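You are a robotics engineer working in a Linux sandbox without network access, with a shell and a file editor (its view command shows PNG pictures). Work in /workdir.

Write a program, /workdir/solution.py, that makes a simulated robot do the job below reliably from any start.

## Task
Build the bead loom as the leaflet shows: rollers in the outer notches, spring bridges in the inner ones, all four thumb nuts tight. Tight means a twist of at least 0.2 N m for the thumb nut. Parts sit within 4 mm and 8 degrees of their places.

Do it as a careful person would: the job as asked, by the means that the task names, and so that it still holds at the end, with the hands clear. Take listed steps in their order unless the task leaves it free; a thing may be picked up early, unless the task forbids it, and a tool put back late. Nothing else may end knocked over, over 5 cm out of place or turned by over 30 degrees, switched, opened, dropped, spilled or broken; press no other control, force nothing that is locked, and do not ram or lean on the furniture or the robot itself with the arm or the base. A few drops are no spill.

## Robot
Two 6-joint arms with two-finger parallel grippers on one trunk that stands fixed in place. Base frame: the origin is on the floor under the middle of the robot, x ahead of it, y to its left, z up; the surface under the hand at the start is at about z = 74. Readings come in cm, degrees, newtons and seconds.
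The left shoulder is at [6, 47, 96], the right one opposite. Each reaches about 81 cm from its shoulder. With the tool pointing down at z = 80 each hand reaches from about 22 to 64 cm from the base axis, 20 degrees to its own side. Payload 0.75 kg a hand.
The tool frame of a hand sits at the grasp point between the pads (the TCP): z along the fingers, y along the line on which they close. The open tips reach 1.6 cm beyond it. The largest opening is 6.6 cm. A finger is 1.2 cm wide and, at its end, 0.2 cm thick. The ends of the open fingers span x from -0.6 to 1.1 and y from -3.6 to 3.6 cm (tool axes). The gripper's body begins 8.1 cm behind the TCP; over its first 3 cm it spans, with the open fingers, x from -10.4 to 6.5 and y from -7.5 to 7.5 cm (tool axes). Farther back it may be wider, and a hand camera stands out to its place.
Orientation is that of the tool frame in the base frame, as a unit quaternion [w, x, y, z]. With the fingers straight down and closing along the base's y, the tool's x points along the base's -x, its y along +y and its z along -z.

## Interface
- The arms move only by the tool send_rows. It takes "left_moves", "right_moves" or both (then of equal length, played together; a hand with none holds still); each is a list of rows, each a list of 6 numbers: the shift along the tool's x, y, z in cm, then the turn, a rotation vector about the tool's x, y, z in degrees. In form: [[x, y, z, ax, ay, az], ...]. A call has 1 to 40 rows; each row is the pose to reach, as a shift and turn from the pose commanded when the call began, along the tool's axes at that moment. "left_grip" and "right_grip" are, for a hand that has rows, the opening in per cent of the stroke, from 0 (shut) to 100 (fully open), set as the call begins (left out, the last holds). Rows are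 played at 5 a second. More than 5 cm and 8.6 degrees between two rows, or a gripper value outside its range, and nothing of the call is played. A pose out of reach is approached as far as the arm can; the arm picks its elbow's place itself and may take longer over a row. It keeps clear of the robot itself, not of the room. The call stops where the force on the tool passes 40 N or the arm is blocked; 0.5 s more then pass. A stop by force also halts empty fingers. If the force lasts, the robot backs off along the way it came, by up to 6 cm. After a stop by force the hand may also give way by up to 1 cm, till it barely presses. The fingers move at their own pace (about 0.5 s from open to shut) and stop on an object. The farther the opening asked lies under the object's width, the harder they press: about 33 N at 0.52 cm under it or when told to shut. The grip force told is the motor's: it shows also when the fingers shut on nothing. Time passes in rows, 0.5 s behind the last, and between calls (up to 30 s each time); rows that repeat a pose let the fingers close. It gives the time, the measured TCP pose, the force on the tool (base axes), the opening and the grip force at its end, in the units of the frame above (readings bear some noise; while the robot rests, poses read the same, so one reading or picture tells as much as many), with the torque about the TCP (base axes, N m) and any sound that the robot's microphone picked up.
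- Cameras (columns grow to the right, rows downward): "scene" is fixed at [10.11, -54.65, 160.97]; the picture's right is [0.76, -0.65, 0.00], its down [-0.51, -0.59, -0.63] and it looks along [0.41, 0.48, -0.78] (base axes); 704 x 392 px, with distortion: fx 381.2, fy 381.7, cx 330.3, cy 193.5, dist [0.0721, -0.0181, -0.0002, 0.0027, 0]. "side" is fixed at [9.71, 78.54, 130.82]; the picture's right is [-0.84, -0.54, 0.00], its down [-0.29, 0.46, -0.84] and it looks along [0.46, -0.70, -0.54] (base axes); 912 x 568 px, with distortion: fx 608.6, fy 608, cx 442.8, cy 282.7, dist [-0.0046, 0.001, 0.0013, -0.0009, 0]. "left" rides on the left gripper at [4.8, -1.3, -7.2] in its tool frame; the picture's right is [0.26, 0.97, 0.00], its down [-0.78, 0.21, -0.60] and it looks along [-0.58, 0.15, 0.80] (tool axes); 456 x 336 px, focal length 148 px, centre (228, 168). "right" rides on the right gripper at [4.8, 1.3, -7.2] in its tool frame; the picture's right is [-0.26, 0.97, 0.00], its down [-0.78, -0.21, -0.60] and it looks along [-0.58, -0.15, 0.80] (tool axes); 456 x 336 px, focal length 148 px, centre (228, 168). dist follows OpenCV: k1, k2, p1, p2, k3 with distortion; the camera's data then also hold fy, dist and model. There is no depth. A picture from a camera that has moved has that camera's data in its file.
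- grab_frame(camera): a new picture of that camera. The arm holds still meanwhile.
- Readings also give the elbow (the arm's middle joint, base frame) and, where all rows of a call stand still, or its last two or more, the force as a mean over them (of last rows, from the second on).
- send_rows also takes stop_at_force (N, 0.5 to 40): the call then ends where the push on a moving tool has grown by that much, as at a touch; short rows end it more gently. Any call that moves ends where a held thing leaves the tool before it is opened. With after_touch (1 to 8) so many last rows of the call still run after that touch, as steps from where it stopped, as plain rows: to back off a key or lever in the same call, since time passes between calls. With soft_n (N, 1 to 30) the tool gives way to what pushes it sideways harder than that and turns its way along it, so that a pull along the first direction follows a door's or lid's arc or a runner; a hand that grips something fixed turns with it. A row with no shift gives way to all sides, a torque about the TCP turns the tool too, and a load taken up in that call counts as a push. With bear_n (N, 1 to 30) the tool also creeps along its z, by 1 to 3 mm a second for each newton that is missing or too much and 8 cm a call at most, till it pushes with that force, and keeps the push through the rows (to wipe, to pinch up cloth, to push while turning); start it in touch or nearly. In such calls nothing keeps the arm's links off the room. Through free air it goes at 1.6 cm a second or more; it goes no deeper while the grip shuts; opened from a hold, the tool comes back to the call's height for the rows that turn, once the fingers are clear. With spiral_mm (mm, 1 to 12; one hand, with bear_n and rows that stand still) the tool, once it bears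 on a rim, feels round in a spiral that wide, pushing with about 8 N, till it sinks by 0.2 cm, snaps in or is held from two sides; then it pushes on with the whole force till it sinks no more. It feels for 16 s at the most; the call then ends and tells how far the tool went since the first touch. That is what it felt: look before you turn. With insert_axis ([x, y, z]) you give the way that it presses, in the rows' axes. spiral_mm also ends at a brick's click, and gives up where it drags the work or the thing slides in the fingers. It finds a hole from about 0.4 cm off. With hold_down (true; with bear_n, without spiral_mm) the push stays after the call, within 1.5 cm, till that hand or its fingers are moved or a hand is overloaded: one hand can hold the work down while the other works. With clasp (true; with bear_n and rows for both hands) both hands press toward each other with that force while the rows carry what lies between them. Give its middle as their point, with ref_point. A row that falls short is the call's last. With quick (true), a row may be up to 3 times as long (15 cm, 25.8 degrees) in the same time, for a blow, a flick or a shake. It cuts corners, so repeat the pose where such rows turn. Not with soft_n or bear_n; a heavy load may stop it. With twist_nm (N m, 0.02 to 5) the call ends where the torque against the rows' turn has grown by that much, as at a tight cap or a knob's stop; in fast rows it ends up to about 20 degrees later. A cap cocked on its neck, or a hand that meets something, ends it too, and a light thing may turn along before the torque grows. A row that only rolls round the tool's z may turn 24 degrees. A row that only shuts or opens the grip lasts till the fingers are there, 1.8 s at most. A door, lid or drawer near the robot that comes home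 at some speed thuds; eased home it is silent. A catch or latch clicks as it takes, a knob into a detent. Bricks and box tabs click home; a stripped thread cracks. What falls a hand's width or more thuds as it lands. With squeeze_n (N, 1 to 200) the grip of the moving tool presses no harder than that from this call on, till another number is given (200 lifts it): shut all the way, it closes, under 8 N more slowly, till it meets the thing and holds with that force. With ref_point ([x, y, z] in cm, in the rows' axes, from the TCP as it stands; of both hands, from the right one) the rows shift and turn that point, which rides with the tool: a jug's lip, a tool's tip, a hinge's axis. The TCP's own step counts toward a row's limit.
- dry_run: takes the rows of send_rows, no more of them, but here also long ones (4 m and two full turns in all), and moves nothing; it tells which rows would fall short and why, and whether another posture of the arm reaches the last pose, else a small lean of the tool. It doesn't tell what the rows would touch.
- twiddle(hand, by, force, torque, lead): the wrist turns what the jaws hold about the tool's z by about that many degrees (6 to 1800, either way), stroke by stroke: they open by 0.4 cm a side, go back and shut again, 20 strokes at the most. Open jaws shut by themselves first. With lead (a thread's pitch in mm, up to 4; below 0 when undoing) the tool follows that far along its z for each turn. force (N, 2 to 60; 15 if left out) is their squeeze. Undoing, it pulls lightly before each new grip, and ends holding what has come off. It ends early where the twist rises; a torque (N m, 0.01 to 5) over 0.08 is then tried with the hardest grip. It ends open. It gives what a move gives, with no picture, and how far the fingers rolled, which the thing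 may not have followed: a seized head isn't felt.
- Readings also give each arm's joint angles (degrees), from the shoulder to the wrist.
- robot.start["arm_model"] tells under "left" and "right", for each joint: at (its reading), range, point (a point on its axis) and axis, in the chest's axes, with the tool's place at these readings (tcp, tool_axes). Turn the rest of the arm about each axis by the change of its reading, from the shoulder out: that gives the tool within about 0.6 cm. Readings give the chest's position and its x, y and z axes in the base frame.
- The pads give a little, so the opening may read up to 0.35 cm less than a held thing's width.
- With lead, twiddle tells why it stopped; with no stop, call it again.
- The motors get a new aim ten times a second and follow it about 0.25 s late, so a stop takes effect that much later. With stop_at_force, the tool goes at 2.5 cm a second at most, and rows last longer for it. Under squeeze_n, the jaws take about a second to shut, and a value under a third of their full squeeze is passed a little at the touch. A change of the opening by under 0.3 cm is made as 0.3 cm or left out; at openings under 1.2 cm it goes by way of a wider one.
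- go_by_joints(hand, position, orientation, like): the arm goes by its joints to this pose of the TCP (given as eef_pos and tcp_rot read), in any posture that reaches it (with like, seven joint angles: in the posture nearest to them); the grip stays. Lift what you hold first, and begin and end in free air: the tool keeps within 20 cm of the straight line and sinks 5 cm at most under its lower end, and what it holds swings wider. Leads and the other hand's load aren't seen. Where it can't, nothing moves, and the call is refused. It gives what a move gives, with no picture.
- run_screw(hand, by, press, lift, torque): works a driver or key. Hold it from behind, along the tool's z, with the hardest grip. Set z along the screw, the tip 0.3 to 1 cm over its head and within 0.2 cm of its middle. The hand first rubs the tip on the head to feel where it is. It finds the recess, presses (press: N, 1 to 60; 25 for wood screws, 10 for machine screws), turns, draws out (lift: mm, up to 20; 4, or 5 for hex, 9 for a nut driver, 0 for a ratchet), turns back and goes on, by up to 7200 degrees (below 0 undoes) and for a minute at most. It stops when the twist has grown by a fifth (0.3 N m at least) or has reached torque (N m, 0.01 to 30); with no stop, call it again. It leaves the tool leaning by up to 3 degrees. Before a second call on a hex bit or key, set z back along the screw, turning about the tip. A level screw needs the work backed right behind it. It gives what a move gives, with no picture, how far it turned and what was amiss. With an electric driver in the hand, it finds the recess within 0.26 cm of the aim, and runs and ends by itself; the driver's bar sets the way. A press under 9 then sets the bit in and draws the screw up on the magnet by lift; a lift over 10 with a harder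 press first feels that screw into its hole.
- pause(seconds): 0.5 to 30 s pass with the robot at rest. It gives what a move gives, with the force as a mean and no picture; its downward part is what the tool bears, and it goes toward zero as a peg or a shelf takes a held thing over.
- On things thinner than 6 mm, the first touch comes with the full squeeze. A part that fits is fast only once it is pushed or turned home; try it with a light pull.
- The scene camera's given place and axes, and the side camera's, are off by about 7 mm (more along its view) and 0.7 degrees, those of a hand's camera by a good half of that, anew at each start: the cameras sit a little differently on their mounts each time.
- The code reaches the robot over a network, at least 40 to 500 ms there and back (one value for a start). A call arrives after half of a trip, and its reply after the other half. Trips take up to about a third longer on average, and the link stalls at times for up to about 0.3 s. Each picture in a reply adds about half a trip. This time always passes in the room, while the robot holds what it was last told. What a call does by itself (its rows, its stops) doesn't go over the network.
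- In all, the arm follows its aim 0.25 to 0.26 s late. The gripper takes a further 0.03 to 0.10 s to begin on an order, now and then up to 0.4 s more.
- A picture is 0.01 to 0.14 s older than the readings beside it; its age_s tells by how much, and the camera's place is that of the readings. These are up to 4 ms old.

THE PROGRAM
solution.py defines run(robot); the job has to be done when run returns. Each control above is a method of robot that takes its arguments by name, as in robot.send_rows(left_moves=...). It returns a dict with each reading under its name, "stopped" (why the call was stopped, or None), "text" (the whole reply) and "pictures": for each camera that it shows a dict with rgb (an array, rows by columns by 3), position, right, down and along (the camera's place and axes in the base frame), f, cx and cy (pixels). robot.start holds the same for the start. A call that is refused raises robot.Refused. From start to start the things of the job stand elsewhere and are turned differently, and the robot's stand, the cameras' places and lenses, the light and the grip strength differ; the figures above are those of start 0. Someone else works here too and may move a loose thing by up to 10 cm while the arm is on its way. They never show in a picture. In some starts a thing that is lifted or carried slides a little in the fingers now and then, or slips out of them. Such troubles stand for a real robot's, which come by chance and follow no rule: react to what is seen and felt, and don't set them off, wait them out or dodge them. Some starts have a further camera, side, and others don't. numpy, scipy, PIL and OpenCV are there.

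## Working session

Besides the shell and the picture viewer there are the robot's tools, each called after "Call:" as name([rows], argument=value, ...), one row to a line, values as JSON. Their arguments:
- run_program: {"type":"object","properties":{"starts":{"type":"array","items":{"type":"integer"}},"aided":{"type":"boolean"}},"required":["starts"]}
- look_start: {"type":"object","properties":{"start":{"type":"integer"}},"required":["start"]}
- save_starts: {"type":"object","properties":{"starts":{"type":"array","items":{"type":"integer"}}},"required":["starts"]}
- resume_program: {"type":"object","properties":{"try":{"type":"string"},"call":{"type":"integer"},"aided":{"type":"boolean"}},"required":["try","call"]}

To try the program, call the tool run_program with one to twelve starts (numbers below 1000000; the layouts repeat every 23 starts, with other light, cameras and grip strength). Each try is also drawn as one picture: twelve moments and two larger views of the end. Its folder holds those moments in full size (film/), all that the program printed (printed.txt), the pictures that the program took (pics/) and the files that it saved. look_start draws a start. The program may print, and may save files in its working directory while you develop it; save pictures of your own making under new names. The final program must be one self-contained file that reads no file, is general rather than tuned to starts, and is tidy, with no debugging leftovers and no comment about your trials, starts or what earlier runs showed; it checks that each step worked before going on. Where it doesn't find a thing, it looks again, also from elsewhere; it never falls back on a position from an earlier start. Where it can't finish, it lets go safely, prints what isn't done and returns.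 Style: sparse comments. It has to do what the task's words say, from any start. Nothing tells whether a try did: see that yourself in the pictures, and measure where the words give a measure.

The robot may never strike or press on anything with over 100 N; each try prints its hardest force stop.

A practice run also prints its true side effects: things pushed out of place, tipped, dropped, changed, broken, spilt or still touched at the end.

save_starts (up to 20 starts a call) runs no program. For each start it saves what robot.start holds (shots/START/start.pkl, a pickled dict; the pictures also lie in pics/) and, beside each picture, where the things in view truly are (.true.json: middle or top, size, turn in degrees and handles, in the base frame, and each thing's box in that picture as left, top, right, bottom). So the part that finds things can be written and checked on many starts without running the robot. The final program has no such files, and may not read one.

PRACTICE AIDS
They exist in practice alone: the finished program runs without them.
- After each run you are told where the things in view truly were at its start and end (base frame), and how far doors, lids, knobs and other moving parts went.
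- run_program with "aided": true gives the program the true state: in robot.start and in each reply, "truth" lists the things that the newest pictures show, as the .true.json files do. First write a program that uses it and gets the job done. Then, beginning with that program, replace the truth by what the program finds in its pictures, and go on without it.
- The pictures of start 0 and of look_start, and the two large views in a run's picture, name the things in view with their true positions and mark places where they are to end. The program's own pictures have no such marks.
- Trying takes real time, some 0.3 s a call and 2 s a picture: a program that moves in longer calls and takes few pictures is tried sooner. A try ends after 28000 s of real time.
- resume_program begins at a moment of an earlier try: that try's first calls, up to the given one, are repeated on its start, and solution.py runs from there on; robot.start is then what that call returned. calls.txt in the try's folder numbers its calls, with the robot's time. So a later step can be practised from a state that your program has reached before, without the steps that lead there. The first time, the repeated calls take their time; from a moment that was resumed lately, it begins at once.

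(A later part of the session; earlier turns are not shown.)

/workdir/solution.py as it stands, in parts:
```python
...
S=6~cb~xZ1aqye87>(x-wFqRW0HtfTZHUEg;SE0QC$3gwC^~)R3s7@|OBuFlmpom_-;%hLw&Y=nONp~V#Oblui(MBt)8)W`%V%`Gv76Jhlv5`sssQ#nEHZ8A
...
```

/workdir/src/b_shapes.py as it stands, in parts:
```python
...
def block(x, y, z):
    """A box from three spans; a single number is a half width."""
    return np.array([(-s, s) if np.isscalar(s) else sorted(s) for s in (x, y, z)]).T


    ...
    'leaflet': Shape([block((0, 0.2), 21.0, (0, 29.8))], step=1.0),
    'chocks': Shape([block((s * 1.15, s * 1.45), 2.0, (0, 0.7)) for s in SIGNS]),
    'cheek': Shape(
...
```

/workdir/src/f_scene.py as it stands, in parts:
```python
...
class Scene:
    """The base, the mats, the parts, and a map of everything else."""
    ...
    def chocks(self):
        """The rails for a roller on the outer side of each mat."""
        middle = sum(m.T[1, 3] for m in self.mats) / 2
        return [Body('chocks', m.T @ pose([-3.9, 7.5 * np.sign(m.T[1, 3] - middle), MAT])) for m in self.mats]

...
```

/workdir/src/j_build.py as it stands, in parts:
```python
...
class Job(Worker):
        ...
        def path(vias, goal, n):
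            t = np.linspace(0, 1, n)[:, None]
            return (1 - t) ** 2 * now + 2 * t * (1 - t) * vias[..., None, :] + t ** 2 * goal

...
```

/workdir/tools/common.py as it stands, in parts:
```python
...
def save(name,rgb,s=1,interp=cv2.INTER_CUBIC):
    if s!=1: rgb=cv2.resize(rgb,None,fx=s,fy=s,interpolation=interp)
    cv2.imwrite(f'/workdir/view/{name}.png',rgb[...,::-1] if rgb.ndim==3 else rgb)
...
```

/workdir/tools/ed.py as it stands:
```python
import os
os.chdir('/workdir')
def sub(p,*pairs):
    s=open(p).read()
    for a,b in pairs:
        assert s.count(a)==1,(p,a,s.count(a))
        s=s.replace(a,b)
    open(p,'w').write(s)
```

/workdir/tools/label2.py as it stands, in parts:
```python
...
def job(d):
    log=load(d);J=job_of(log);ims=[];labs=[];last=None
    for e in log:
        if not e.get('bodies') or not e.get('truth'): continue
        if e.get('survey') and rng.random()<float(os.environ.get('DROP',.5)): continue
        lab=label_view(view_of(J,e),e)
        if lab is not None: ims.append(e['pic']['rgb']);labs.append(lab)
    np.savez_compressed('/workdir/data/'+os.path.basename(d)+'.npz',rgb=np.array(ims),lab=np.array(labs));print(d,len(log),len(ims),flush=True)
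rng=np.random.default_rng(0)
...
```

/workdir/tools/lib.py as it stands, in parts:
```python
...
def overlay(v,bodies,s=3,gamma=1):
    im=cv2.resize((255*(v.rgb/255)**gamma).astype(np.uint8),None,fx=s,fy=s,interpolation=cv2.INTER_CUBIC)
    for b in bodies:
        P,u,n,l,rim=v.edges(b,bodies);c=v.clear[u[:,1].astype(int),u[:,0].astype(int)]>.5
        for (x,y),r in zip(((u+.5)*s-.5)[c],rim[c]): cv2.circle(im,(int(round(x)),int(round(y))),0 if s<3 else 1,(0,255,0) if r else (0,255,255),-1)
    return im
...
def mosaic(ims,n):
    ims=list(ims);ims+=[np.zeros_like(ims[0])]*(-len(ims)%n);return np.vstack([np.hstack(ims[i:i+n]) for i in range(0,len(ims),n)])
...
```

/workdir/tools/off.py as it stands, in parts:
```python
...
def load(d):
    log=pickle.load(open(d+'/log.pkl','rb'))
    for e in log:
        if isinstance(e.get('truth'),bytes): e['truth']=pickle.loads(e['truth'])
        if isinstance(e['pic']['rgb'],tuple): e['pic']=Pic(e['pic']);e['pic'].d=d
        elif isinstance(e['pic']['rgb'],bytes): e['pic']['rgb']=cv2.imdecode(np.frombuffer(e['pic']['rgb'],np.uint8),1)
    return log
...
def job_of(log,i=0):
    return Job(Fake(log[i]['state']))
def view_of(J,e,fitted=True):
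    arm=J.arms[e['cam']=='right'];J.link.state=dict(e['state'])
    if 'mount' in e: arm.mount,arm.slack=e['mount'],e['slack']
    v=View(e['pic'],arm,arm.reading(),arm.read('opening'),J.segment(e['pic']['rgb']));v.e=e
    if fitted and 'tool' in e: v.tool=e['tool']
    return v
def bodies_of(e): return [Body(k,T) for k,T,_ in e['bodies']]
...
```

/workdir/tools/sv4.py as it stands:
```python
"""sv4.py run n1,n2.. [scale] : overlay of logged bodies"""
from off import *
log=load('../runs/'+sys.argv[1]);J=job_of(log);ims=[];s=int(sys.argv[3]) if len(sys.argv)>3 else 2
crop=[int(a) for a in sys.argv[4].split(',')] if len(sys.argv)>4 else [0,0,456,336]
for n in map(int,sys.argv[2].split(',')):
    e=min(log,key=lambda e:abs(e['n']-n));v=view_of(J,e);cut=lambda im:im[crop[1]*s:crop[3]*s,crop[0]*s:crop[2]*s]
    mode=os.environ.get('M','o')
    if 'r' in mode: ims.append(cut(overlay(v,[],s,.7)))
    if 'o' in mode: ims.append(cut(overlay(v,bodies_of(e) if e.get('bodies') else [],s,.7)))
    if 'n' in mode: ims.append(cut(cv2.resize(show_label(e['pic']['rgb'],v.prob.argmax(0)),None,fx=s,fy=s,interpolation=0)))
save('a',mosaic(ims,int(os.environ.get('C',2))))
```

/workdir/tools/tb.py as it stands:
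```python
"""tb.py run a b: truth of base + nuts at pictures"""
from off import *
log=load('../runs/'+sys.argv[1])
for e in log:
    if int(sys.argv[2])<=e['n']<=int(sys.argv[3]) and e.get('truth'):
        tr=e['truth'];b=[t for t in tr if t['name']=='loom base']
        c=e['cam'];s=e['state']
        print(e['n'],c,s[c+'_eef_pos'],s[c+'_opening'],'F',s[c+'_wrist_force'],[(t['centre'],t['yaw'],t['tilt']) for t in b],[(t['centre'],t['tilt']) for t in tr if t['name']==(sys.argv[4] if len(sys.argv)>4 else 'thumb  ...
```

View /workdir/view/a.png

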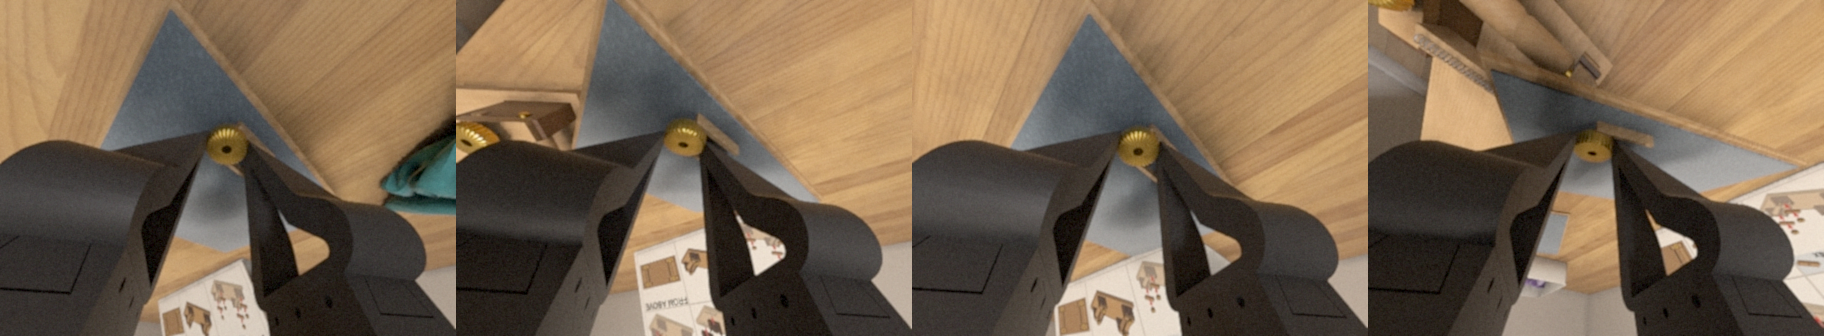

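```bash
cd /workdir/tools; cat > hist.py <<'E'
"""hist.py run [kind]: changes of true poses of things that are not in the hand"""
from off import *
log=load('../runs/'+sys.argv[1]);last={}
for e in log:
    if not e.get('truth'): continue
    cnt=collections.Counter();c=e['cam'];s=e['state'];tip=np.array(s[c+'_eef_pos'])
    for t in e['truth']:
        k=(t['name'],cnt[t['name']]);cnt[t['name']]+=1
        if len(sys.argv)>2 and sys.argv[2] not in t['name']: continue
        held=np.linalg.norm(tip-t['centre'])<5 and s[c+'_opening']<6
        if not held and (k not in last or np.linalg.norm(np.subtract(t['centre'],last[k]))>.6):
            print(e['n'],k,t['centre'],'yaw',t['yaw'],'tilt',t['tilt']);last[k]=t['centre']
E
python3 hist.py 016_start57 | head -50; grep -E "^\[(2[0-4][0-9]) " ../runs/016_start57/dev.txt | cut -c1-200
```

```text
4 ('loom base', 0) [53.2, 10.1, 78.4] yaw 85.0 tilt 0
4 ('warp roller', 0) [29.0, 50.8, 75.1] yaw -15.0 tilt 36
4 ('spring bridge', 0) [44.5, 40.0, 76.3] yaw -90.0 tilt 0
4 ('loom cheek', 0) [57.0, 32.3, 77.5] yaw -90.0 tilt 0
4 ('clamp bar', 0) [55.1, 40.9, 75.3] yaw -60.0 tilt 0
4 ('loom cheek', 1) [74.2, 44.1, 76.7] yaw -137.0 tilt 0
4 ('clamp bar', 1) [45.8, 32.3, 75.3] yaw -90.0 tilt 0
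4 ('warp roller', 1) [43.5, -27.5, 75.9] yaw -87.0 tilt 0
4 ('spring bridge', 1) [43.3, -22.5, 76.3] yaw -87.0 tilt 0
4 ('loom cheek', 2) [57.2, -16.4, 77.5] yaw -173.0 tilt 0
4 ('clamp bar', 2) [53.3, -23.2, 75.3] yaw -85.0 tilt 0
4 ('loom cheek', 3) [69.5, -27.6, 76.7] yaw -105.0 tilt 0
4 ('clamp bar', 3) [54.2, -10.7, 75.3] yaw 117.0 tilt 0
4 ('thumb nut', 0) [28.8, 22.3, 74.7] yaw 161.0 tilt 0
4 ('thumb nut', 1) [42.8, 45.0, 75.6] yaw -45.0 tilt 0
4 ('thumb nut', 2) [36.0, -32.0, 74.8] yaw -147.0 tilt 7
63 ('loom base', 0) [33.6, 5.9, 78.4] yaw 91.0 tilt 0
129 ('loom cheek', 0) [28.7, 15.8, 78.2] yaw -89.0 tilt 0
156 ('loom cheek', 2) [29.0, -4.2, 78.2] yaw -89.0 tilt 0
183 ('loom cheek', 3) [38.5, -4.1, 78.2] yaw -89.0 tilt 0
212 ('loom cheek', 1) [38.2, 16.0, 78.2] yaw 91.0 tilt 0
242 ('warp roller', 1) [33.9, -6.0, 80.0] yaw -89.0 tilt 15
312 ('warp roller', 0) [33.6, 17.7, 80.0] yaw -89.0 tilt 15
343 ('spring bridge', 0) [33.6, 13.9, 81.1] yaw -89.0 tilt 0
364 ('spring bridge', 1) [33.8, -2.2, 81.1] yaw -89.0 tilt 0
379 ('clamp bar', 2) [50.4, -23.1, 75.3] yaw -12.0 tilt 0
446 ('clamp bar', 2) [38.5, -4.0, 81.0] yaw 91.0 tilt 0
474 ('clamp bar', 1) [28.7, 15.9, 81.0] yaw -89.0 tilt 0
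499 ('clamp bar', 0) [38.3, 15.9, 81.0] yaw -90.0 tilt 0
529 ('clamp bar', 3) [29.0, -4.2, 81.0] yaw 90.0 tilt 0
575 ('thumb nut', 0) [28.6, 15.9, 82.9] yaw -153.0 tilt 0
586 ('loom base', 0) [31.7, -8.5, 78.4] yaw 61.0 tilt 0
586 ('warp roller', 0) [37.4, 1.8, 80.1] yaw -119.0 tilt 15
586 ('spring bridge', 0) [35.6, -1.3, 81.1] yaw -119.0 tilt 0
586 ('loom cheek', 0) [32.3, 2.6, 78.2] yaw -119.0 tilt 0
586 ('clamp bar', 0) [40.7, -2.0, 81.1] yaw -119.0 tilt 0
586 ('loom cheek', 1) [40.7, -2.1, 78.3] yaw 61.0 tilt 0
586 ('clamp bar', 1) [32.3, 2.6, 81.0] yaw -119.0 tilt 0
586 ('warp roller', 1) [26.2, -18.9, 80.0] yaw -118.0 tilt 15
586 ('spring bridge', 1) [27.9, -15.6, 81.1] yaw -118.0 tilt 0
586 ('loom cheek', 2) [22.7, -15.0, 78.2] yaw -119.0 tilt 0
586 ('clamp bar', 2) [31.1, -19.5, 81.0] yaw 62.0 tilt 0
586 ('loom cheek', 3) [31.1, -19.5, 78.2] yaw -119.0 tilt 0
586 ('clamp bar', 3) [22.7, -14.9, 81.0] yaw 61.0 tilt 0
586 ('thumb nut', 0) [32.3, 2.6, 82.9] yaw 178.0 tilt 0
586 ('thumb nut', 2) [40.6, -44.6, 74.8] yaw -136.0 tilt 8
597 ('thumb nut', 1) [54.6, 34.9, 75.7] yaw -48.0 tilt 4
657 ('thumb nut', 2) [31.1, -19.5, 82.9] yaw -27.0 tilt 0
677 ('clamp bar', 0) [40.3, -2.6, 81.1] yaw -121.0 tilt 0
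677 ('warp roller', 1) [25.2, -19.0, 80.0] yaw -121.0 tilt 15
[204 393s]     misfit [-0.09 -0.04  7.01 -0.05  0.07  0.26] F [0.2, -0.6, 1.3]
[206 397s]     misfit [-0.04  0.   -0.03  0.26  0.08  0.19] F [0.3, -0.8, 1.7]
[208 398s]     misfit [ 0.01 -0.05 -0.02  0.08  0.18  0.32] F [0.6, 0.8, 2.2]
[212 402s]    seen cheek [ 0.    0.01 -0.04  0.51 -0.01  0.58] 0.91 [154. 233.]
[212 402s] SEATED cheek [10.  -4.8] truth (array([ 0.02,  0.02, -0.05]), 0.0, 0)
[212 402s] checkpoint
[216 411s] inspect roller [ 43.65 -28.4   75.86] up [-0. -0.  1.] moved [0.04 1.02] fix [-0.07 -0.04  0.03 -0.31 -0.13 -0.05]
[216 411s] take right roller tilt 0 cost 0.0 w 2.2 q [ 26. -47.  92.  -0.  45.  24.]
[225 420s]   held [ 0.01 -0.03  0.14 -0.   -0.13  0.1 ] support [111. 132.] fill 0.95 open 2.05
[227 425s]     misfit [ 0.15 -0.02  2.9  -0.88  0.85 -0.5 ] F [1.5, 0.8, 1.0]
[234 433s]     misfit [ 0.04 -0.06  0.97  0.11 -0.    0.05] F [-0.1, 0.9, 0.4]
[236 436s]     misfit [-0.02 -0.02  0.02 -0.11 -0.03  0.1 ] F [0.6, 1.5, 1.7]
[238 437s]     misfit [ 0.02 -0.05  0.01 -0.09 -0.15  0.2 ] F [0.1, 0.2, 1.8]
[242 440s]    seen roller [-0.01 -0.11 -0.01  0.13 -0.   -0.12] 0.90 [ 83. 124.]
[242 440s] SEATED roller [-11.9   0. ] truth (array([-0.  , -0.09, -0.01]), 0.0, 15)
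[242 440s] checkpoint
[242 440s] TROUBLE no loose roller is in sight
```

```bash
cd /workdir/tools; cat > sv5.py <<'E'
"""sv5.py run n,.. scale crop: raw + overlay with chocks"""
from off import *
log=load('../runs/'+sys.argv[1]);J=job_of(log);ims=[];s=int(sys.argv[3]);crop=[int(a) for a in sys.argv[4].split(',')]
for n in map(int,sys.argv[2].split(',')):
    e=min(log,key=lambda e:abs(e['n']-n));v=view_of(J,e);cut=lambda im:im[crop[1]*s:crop[3]*s,crop[0]*s:crop[2]*s]
    B=bodies_of(e);S=Scene.__new__(Scene);S.mats=B[1:3]
    ims+=[cut(overlay(v,[],s,.7)),cut(overlay(v,B+S.chocks(),s,.7))]
save('a',mosaic(ims,int(os.environ.get('C',2))))
E
C=4 python3 sv5.py 016_start57 578,584,1145,1153 3 150,60,310,200
```

```text
(no output)
```

View /workdir/view/a.png

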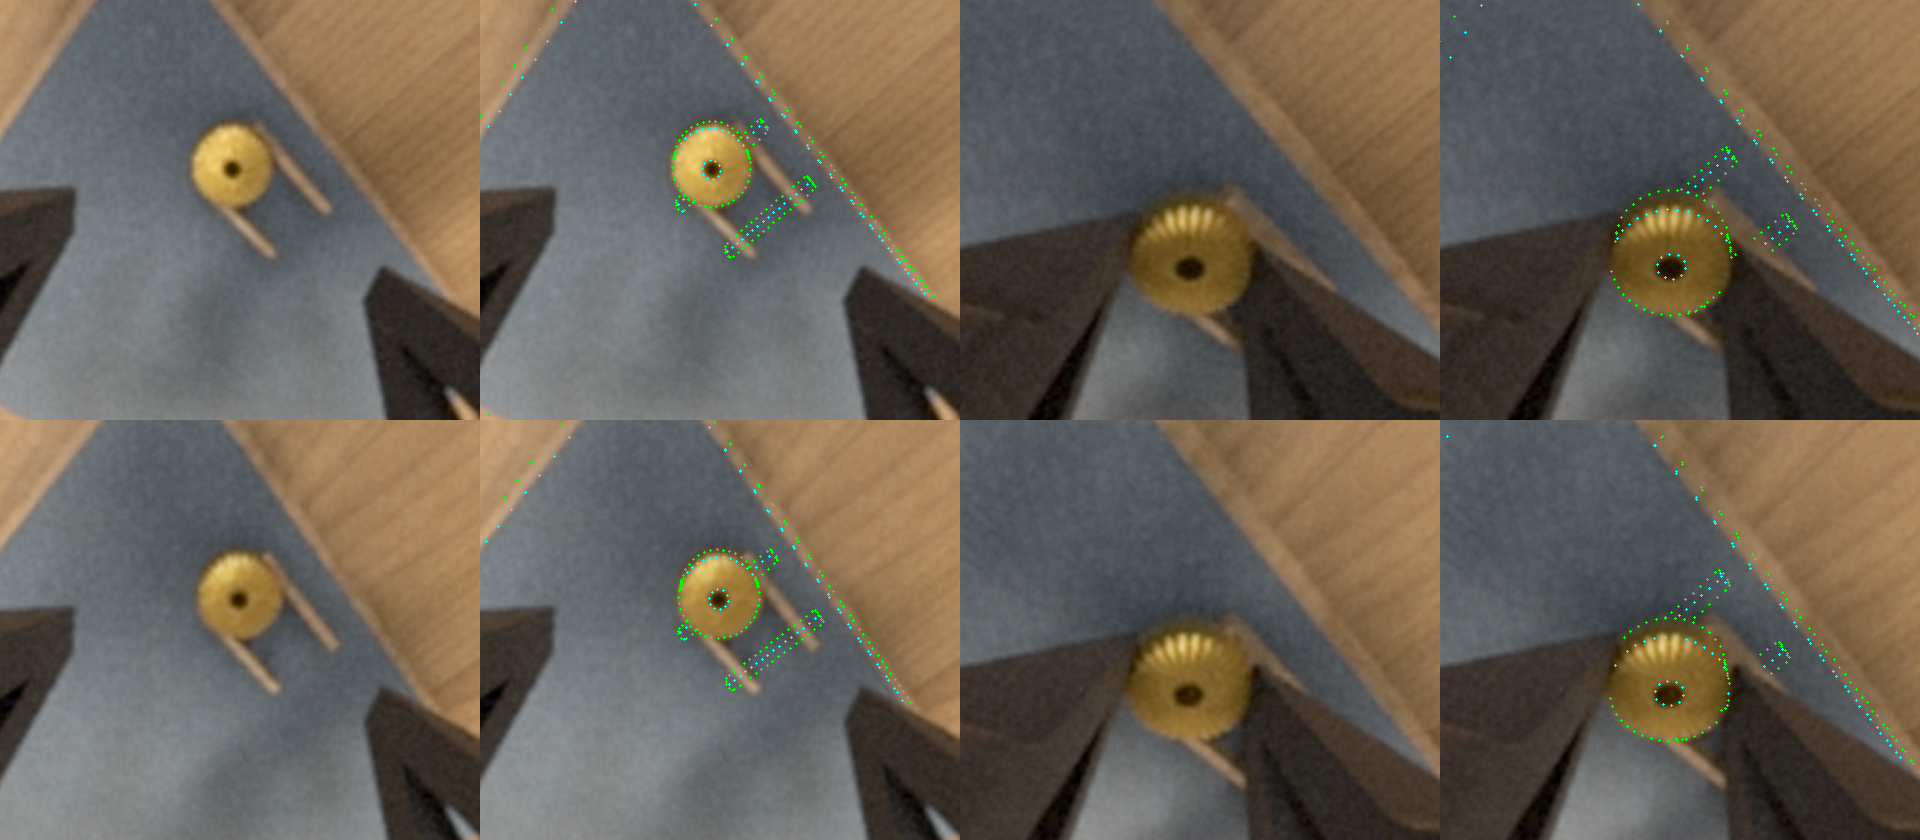

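```bash
cd /workdir
cp -r src src_ctx6; rm data/012_start1_l.npy data/012_start21_l.npy data/012_start9_l.npy; cd tools && python3 - <<'E'
from ed import *
sub('label2.py',("""    np.savez_compressed('/workdir/data/'+os.path.basename(d)+'.npz',rgb=np.array(ims),lab=np.array(labs));print""","""    k=len(ims)//85+1
    for i in range(k): np.savez_compressed('/workdir/data/'+os.path.basename(d)+'_%d.npz'%i,rgb=np.array(ims[i*len(ims)//k:(i+1)*len(ims)//k]),lab=np.array(labs[i*len(ims)//k:(i+1)*len(ims)//k]))
    print"""))
E
ls ../runs/01[345]*/log.pkl -la; (nohup python3 label2.py ../runs/016_* > /tmp/label.log 2>&1 &) ; cd ..; for s in 49 53 68; do echo == $s; grep -E "TROUBLE|UNSEATED|ADOPTED|HANDOVER|set_down|base False|survey|inspect bridge|take .* bridge|closed" runs/016_start$s/dev.txt | cut -c1-150; done
```

```text
-rw-r--r-- 1 agent agent 35563598 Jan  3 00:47 ../runs/013_start15/log.pkl
-rw-r--r-- 1 agent agent 39817853 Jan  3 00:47 ../runs/013_start21/log.pkl
-rw-r--r-- 1 agent agent 27607474 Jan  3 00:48 ../runs/013_start5/log.pkl
-rw-r--r-- 1 agent agent 15622337 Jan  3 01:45 ../runs/014_start1/log.pkl
-rw-r--r-- 1 agent agent 39338768 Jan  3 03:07 ../runs/015_start12/log.pkl
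== 49
[44 80s] survey 16 base [42.24 -9.74 -2.9 ] stretch 63.1 front 20.0 [[42.5, -9.6, 177.0]] [ 0.1 -0.1  0.2 -0.8 -0.1  1.1] [-0.   0.  -0.2 -0.3  1.  -0
[104 218s] survey 16 base [ 32.1   -6.1  -88.85] stretch 53.8 front 20.0 [[32.3, -6.0, 91.0]] [ 0.2  0.   0.1 -0.8 -0.1  1.2] [-0.  -0.2 -0.1 -0.3  1.
[267 512s] inspect bridge [ 30.46 -39.29  75.9 ] up [-0.13 -0.    0.99] moved [0.16 2.73] fix [ 0.09  0.05 -0.01 -0.02  0.26  0.14]
[267 512s] take right bridge tilt 3 cost 0.0 w 1.2 q [ 17. -65. 127.   2.  31.  15.]
[302 566s] inspect bridge [30.82 27.1  74.61] up [0.01 0.96 0.27] moved [ 0.43 15.6 ] fix [-0.16 -0.02  0.04  0.    0.04 -0.16]
[302 566s] take left bridge tilt 10 cost 17.0 w 2.9 q [-44. -52. 105.   5.  46.  42.]
[308 579s]   closed at 4.6 for 2.9
[308 579s] TROUBLE the fingers did not close on the bridge
[353 663s] survey 16 base [ 32.03  -6.18 -88.78] stretch 53.8 front 20.0 [[32.3, -6.0, 91.0]] [ 0.2  0.3  0.  -1.1 -0.   1.4] [-0.1 -0.1 -0.  -0.2  1.
[355 690s] inspect bridge [30.85 27.16 74.56] up [ 0.01  1.   -0.02] moved [0.04 1.57] fix [ 0.05 -0.03  0.01 -0.08  0.32 -0.03]
[355 690s] TROUBLE the bridge does not look as it should
[399 778s] survey 16 base [ 31.98  -6.12 -88.79] stretch 53.7 front 20.0 [[32.3, -6.0, 91.0]] [ 0.1  0.3 -0.1 -0.9  0.1  1.2] [ 0.  -0.1  0.3 -0.2  0.
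[401 806s] inspect bridge [30.88 27.11 74.55] up [ 0.01  1.   -0.03] moved [0.1  2.78] fix [ 0.01 -0.08 -0.01 -0.17  0.26 -0.21]
[401 806s] TROUBLE the bridge does not look as it should
[445 896s] survey 16 base [ 32.01  -6.13 -88.84] stretch 53.8 front 20.0 [[32.3, -6.0, 91.0]] [ 0.1  0.1 -0.  -0.8  0.   1. ] [-0.  -0.1  0.1 -0.3  0.
[447 927s] inspect bridge [30.89 27.12 74.57] up [-0.    1.   -0.02] moved [0. 0.] fix [ 0.02  0.03  0.02 -0.23  0.21 -0.25]
[447 927s] TROUBLE the bridge does not look as it should
[491 1014s] survey 16 base [ 32.06  -6.03 -88.78] stretch 53.7 front 20.0 [[32.3, -6.0, 91.0]] [ 0.2  0.   0.  -0.9  0.   1.2] [-0.   0.1  0.  -0.2  0
[493 1042s] inspect bridge [30.91 27.28 74.56] up [ 0.02  1.   -0.02] moved [0.07 1.94] fix [ 0.01  0.07  0.1  -0.13  0.34 -0.15]
[493 1042s] TROUBLE the bridge does not look as it should
[537 1131s] survey 16 base [ 31.98  -6.2  -88.74] stretch 53.8 front 20.0 [[32.3, -6.0, 91.0]] [-0.   0.1 -0.1 -0.9  0.1  1. ] [-0.1 -0.1  0.  -0.2  1
[539 1149s] inspect bridge [30.82 27.08 74.58] up [ 0.01  1.   -0.01] moved [0.04 0.42] fix [ 0.06 -0.17  0.11 -0.12  0.34  0.05]
[539 1149s] TROUBLE the bridge does not look as it should
[583 1234s] survey 16 base [ 31.92  -5.99 -88.71] stretch 53.6 front 20.0 [[32.3, -6.0, 91.0]] [ 0.2  0.2 -0.1 -1.   0.4  1.3] [ 0.2 -0.  -0.2 -0.2  1
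[585 1258s] inspect bridge [30.73 27.31 74.58] up [ 0.01  1.   -0.01] moved [0.05 1.29] fix [-0.06 -0.15  0.08 -0.26  0.22 -0.02]
[585 1258s] TROUBLE the bridge does not look as it should
[629 1342s] survey 16 base [ 32.04  -6.16 -88.66] stretch 53.8 front 20.0 [[32.3, -6.0, 91.0]] [ 0.1  0.5 -0.1 -0.9 -0.1  1.1] [-0.  -0.1  0.1 -0.2  0
[631 1362s] inspect bridge [30.88 27.08 74.56] up [ 0.01  1.   -0.02] moved [0.1  0.71] fix [-0.06 -0.13 -0.08 -0.2   0.18 -0.25]
[631 1362s] TROUBLE the bridge does not look as it should
== 53
[44 88s] survey 14 base [53.74 -7.26 -3.52] stretch 73.5 front 30.0 [[53.7, -6.9, 177.0]] [ 0.1  0.  -0.1 -2.1 -1.9  3.7] [-0.8  0.2 -0.6  1.   1.4  0
[103 239s] survey 15 base [ 48.54  -6.38 -17.23] stretch 68.9 front 28.0 [[48.6, -6.1, 163.0]] [ 0.1 -0.3  0.3 -2.  -1.9  3.6] [-0.7  0.2 -0.2  1.   0
[162 390s] survey 14 base [ 36.04  -5.39 -79.17] stretch 54.0 front 28.0 [[36.0, -5.2, 101.0]] [ 0.1 -0.  -0.  -2.  -1.9  3.7] [-0.7  0.4 -0.4  1.   1
[224 524s] set_down [44.5 41.  74. ] [0. 0. 1.] tilt 53
[269 624s]   closed at 5.04 for 4.97
[271 625s] HANDOVER [42. -6. 91.] q [ 31. -50.  85.  82.  51.   5.] [-48. -40.  48. -25.  60. 145.] gap 0.3
[326 736s] TROUBLE the roller has slipped out
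[371 824s] survey 15 base [ 36.12  -5.63 -78.94] stretch 54.2 front 28.0 [[36.2, -5.4, 101.0]] [ 0.1  0.   0.  -2.1 -1.8  3.7] [-0.6  0.4 -0.5  0.9  1
[425 935s] inspect bridge [ 53.8  -42.84  76.21] up [-0.01 -0.    1.  ] moved [0.12 1.16] fix [-0.1  -0.05 -0.16  0.18 -0.17 -0.15]
[425 935s] take right bridge tilt 0 cost 0.0 w 1.2 q [  5. -39.  75.  -0.  54.  26.]
[456 984s] TROUBLE no loose bridge is in sight
[499 1073s] survey 15 base [ 36.22  -5.65 -79.09] stretch 54.3 front 29.0 [[36.2, -5.4, 101.0]] [ 0.3  0.1 -0.6 -2.  -1.5  4. ] [-0.8  0.2 -0.1  1.1  
[499 1073s] TROUBLE no loose bridge is in sight
[541 1182s] survey 16 base [ 35.92  -5.59 -79.09] stretch 54.1 front 28.0 [[36.2, -5.4, 101.0]] [-0.  -0.5  0.3 -2.  -1.7  3.7] [-0.5 -0.3  0.3  0.9  
[541 1182s] TROUBLE there is no way to take a bridge
[583 1282s] survey 15 base [ 36.13  -5.63 -79.06] stretch 54.2 front 29.0 [[36.2, -5.4, 101.0]] [ 0.1  0.1 -0.2 -2.1 -1.7  3.7] [-0.7  0.3 -0.5  1.1  
[583 1282s] TROUBLE no loose bridge is in sight
[625 1385s] survey 15 base [ 36.06  -5.72 -79.04] stretch 54.3 front 28.0 [[36.2, -5.4, 101.0]] [-0.   0.1 -0.4 -2.  -1.5  3.7] [-0.7 -0.1  0.1  1.   
[625 1385s] TROUBLE no loose bridge is in sight
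[667 1495s] survey 15 base [ 35.96  -5.63 -78.95] stretch 54.1 front 29.0 [[36.2, -5.4, 101.0]] [ 0.  -0.3  0.2 -2.1 -1.8  3.7] [-0.6  0.1  0.1  1.   
[667 1495s] TROUBLE no loose bridge is in sight
[709 1596s] survey 15 base [ 36.04  -5.6  -78.79] stretch 54.1 front 29.0 [[36.2, -5.4, 101.0]] [ 0.1 -0.2  0.3 -2.1 -1.9  3.8] [-0.5  0.3 -0.2  1.1  
[709 1596s] TROUBLE no loose bridge is in sight
[751 1692s] survey 15 base [ 36.09  -5.65 -78.96] stretch 54.2 front 28.0 [[36.2, -5.4, 101.0]] [ 0.2  0.   0.1 -2.2 -1.9  3.9] [-0.6  0.4 -0.3  1.   
[751 1692s] TROUBLE no loose bridge is in sight
== 68
[44 74s] survey 13 base [43.97 -4.54 -9.07] stretch 67.4 front 25.0 [[43.9, -4.2, -9.0]] [-2.4  0.8 -1.6  4.9 -0.3 -1.5] [ 0.7  0.4 -1.2 -2.3  1.4 -4.
[103 211s] survey 15 base [ 35.13 -12.55 -77.92] stretch 56.1 front 25.0 [[35.0, -12.5, -78.0]] [-1.9  0.4 -0.2  5.1 -1.2 -1.1] [ 0.6  0.3 -0.5 -2.2  
[168 341s] HANDOVER [42. -6. 91.] q [-52. -47.  68. -32.  27.  69.] [ 37. -66.  99.  63.  28.  70.] gap 0.5
[231 441s] TROUBLE the cheek does not go into its seat
[232 444s] set_down [ 55.  -46.   74.8] [0. 0. 1.] tilt 37
[282 535s] survey 14 base [ 34.57 -12.34 -79.46] stretch 56.1 front 25.0 [[34.7, -12.4, -79.0]] [-2.1  0.1  0.5  5.1 -1.6 -1.5] [ 0.7  0.5 -0.5 -2.1  
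[318 613s] HANDOVER [36. -6. 91.] q [-56. -39.  41. -14.  68.  36.] [ 34. -65. 104.  76.  44.  65.] gap 0.6
[386 729s]   closed at 2.23 for 2.2
[405 754s] TROUBLE no loose bridge is in sight
[448 830s] survey 16 base [ 34.63 -12.47 -79.48] stretch 56.0 front 25.0 [[34.7, -12.4, -79.0]] [-2.   0.3 -0.   4.9 -1.2 -1.4] [ 0.7  0.3 -0.6 -2.1  
[450 854s] inspect bridge [ 40.01 -36.02  76.48] up [0.09 0.01 1.  ] moved [0.22 4.69] fix [-0.04 -0.01 -0.11  0.13  0.24  0.33]
[450 854s] take right bridge tilt 5 cost 0.0 w 1.2 q [ 21. -55. 106.  -8.  40. -64.]
[485 902s] inspect bridge [68.17 65.57 75.44] up [-0.02  0.01  1.  ] moved [0. 0.] fix [-0. -0.  0.  0. -0.  0.]
[485 902s] TROUBLE the bridge is no longer where it was
[529 986s] survey 15 base [ 34.85 -12.48 -79.53] stretch 56.1 front 25.0 [[34.7, -12.4, -79.0]] [-1.9  0.6 -0.6  5.  -1.  -1.2] [ 0.5  0.8 -1.  -2.2  
[529 986s] TROUBLE no loose bridge is in sight
[571 1077s] survey 16 base [ 34.74 -12.45 -79.51] stretch 56.1 front 25.0 [[34.7, -12.4, -79.0]] [-1.8  0.6 -0.6  5.  -0.9 -1.1] [ 0.6  0.6 -0.7 -2.1 
[571 1077s] UNSEATED bridge [8.1 0. ] truth (array([0.06, 0.04, 0.54]), 1.0, 8)
[573 1101s] inspect bridge [ 36.36 -20.47  81.5 ] up [-0.09 -0.13  0.99] moved [0.06 3.05] fix [ 0.02 -0.03 -0.02  0.26 -0.01  0.06]
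[573 1101s] TROUBLE the bridge does not look as it should
[616 1172s] survey 15 base [ 34.63 -12.47 -79.6 ] stretch 56.0 front 25.0 [[34.7, -12.4, -79.0]] [-1.9  0.5 -0.3  4.9 -1.  -1. ] [ 0.5  0.4 -0.4 -2.  
[616 1172s] ADOPTED bridge [8.1 0. ] (array([0.06, 0.04, 0.54]), 1.0, 8)
[619 1193s] inspect bridge [71.03 65.62 75.43] up [ 0.   -0.05  1.  ] moved [0.08 3.66] fix [ 0.03  0.06  0.1   0.09  0.07 -0.  ]
[619 1193s] TROUBLE the bridge does not look as it should
[663 1267s] survey 15 base [ 34.69 -12.43 -79.49] stretch 56.1 front 25.0 [[34.7, -12.4, -79.0]] [-1.9  0.4 -0.1  5.  -1.2 -1.1] [ 0.6  0.6 -0.6 -2.1 
[663 1267s] TROUBLE no loose bridge is in sight
[705 1357s] survey 16 base [ 34.76 -12.47 -79.48] stretch 56.1 front 25.0 [[34.7, -12.4, -79.0]] [-1.9  0.4 -0.2  5.1 -1.2 -1.2] [ 0.5  0.7 -1.  -2.1 
[708 1377s] inspect bridge [70.23 66.18 74.61] up [-0.    1.   -0.03] moved [0. 0.] fix [-0. -0.  0.  0.  0.  0.]
[708 1377s] TROUBLE the bridge is no longer where it was
[752 1449s] survey 16 base [ 34.73 -12.44 -79.38] stretch 56.1 front 25.0 [[34.7, -12.4, -79.0]] [-1.8  0.3 -0.1  4.8 -1.2 -1. ] [ 0.6  0.6 -0.9 -2.2 
[752 1449s] UNSEATED bridge [8.1 0. ] truth (array([0.06, 0.04, 0.54]), 1.0, 8)
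[754 1464s] inspect bridge [ 36.37 -20.42  81.81] up [0.05 0.12 0.99] moved [0.18 3.76] fix [ 0.02 -0.02  0.04  0.33  0.05  0.03]
[754 1464s] TROUBLE the bridge does not look as it shouldTraceback (most recent call last):
  File "<stdin>", line 2, in <module>
  File "/workdir/tools/ed.py", line 4, in sub
    s=open(p).read()
      ~~~~^^^
FileNotFoundError: [Errno 2] No such file or directory: 'label2.py'
```

```bash
pkill -f label2.py; cd /workdir && cat tools/ed.py; PYTHONPATH=tools python3 - <<'E'
from ed import *
sub('tools/label2.py',("""    np.savez_compressed('/workdir/data/'+os.path.basename(d)+'.npz',rgb=np.array(ims),lab=np.array(labs));print""","""    k=len(ims)//85+1
    for i in range(k): np.savez_compressed('/workdir/data/'+os.path.basename(d)+'_%d.npz'%i,rgb=np.array(ims[i*len(ims)//k:(i+1)*len(ims)//k]),lab=np.array(labs[i*len(ims)//k:(i+1)*len(ims)//k]))
    print"""))
sub('src/b_shapes.py',("block((s * 1.15, s * 1.45), 2.0, (0, 0.7))","block(2.0, (s * 1.15, s * 1.45), (0, 0.7))"))
E
cd tools; M=ron C=3 python3 sv4.py 016_start49 302,355 2 80,30,380,230; cp ../view/a.png ../view/b.png;  python3 hist.py 016_start49 bridge; python3 hist.py 016_start53 bridge;python3 hist.py 016_start68 bridge; M=ron C=3 python3 sv4.py 016_start53 18,20,22 2 80,0,400,200
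```

```text
import os
os.chdir('/workdir')
def sub(p,*pairs):
    s=open(p).read()
    for a,b in pairs:
        assert s.count(a)==1,(p,a,s.count(a))
        s=s.replace(a,b)
    open(p,'w').write(s)
4 ('spring bridge', 0) [30.7, 27.3, 74.6] yaw -31.0 tilt 90
4 ('spring bridge', 1) [30.6, -39.2, 76.2] yaw -89.0 tilt 7
298 ('spring bridge', 1) [32.5, -14.1, 81.1] yaw -89.0 tilt 0
4 ('spring bridge', 0) [40.4, 15.8, 75.5] yaw -179.0 tilt 0
4 ('spring bridge', 1) [54.1, -42.5, 76.3] yaw 69.0 tilt 0
456 ('spring bridge', 1) [37.8, -13.3, 81.1] yaw 101.0 tilt 0
4 ('spring bridge', 0) [54.6, 30.6, 74.6] yaw -81.0 tilt 90
4 ('spring bridge', 1) [40.1, -36.1, 76.3] yaw -179.0 tilt 0
481 ('spring bridge', 1) [36.3, -20.4, 81.6] yaw 102.0 tilt 8
```

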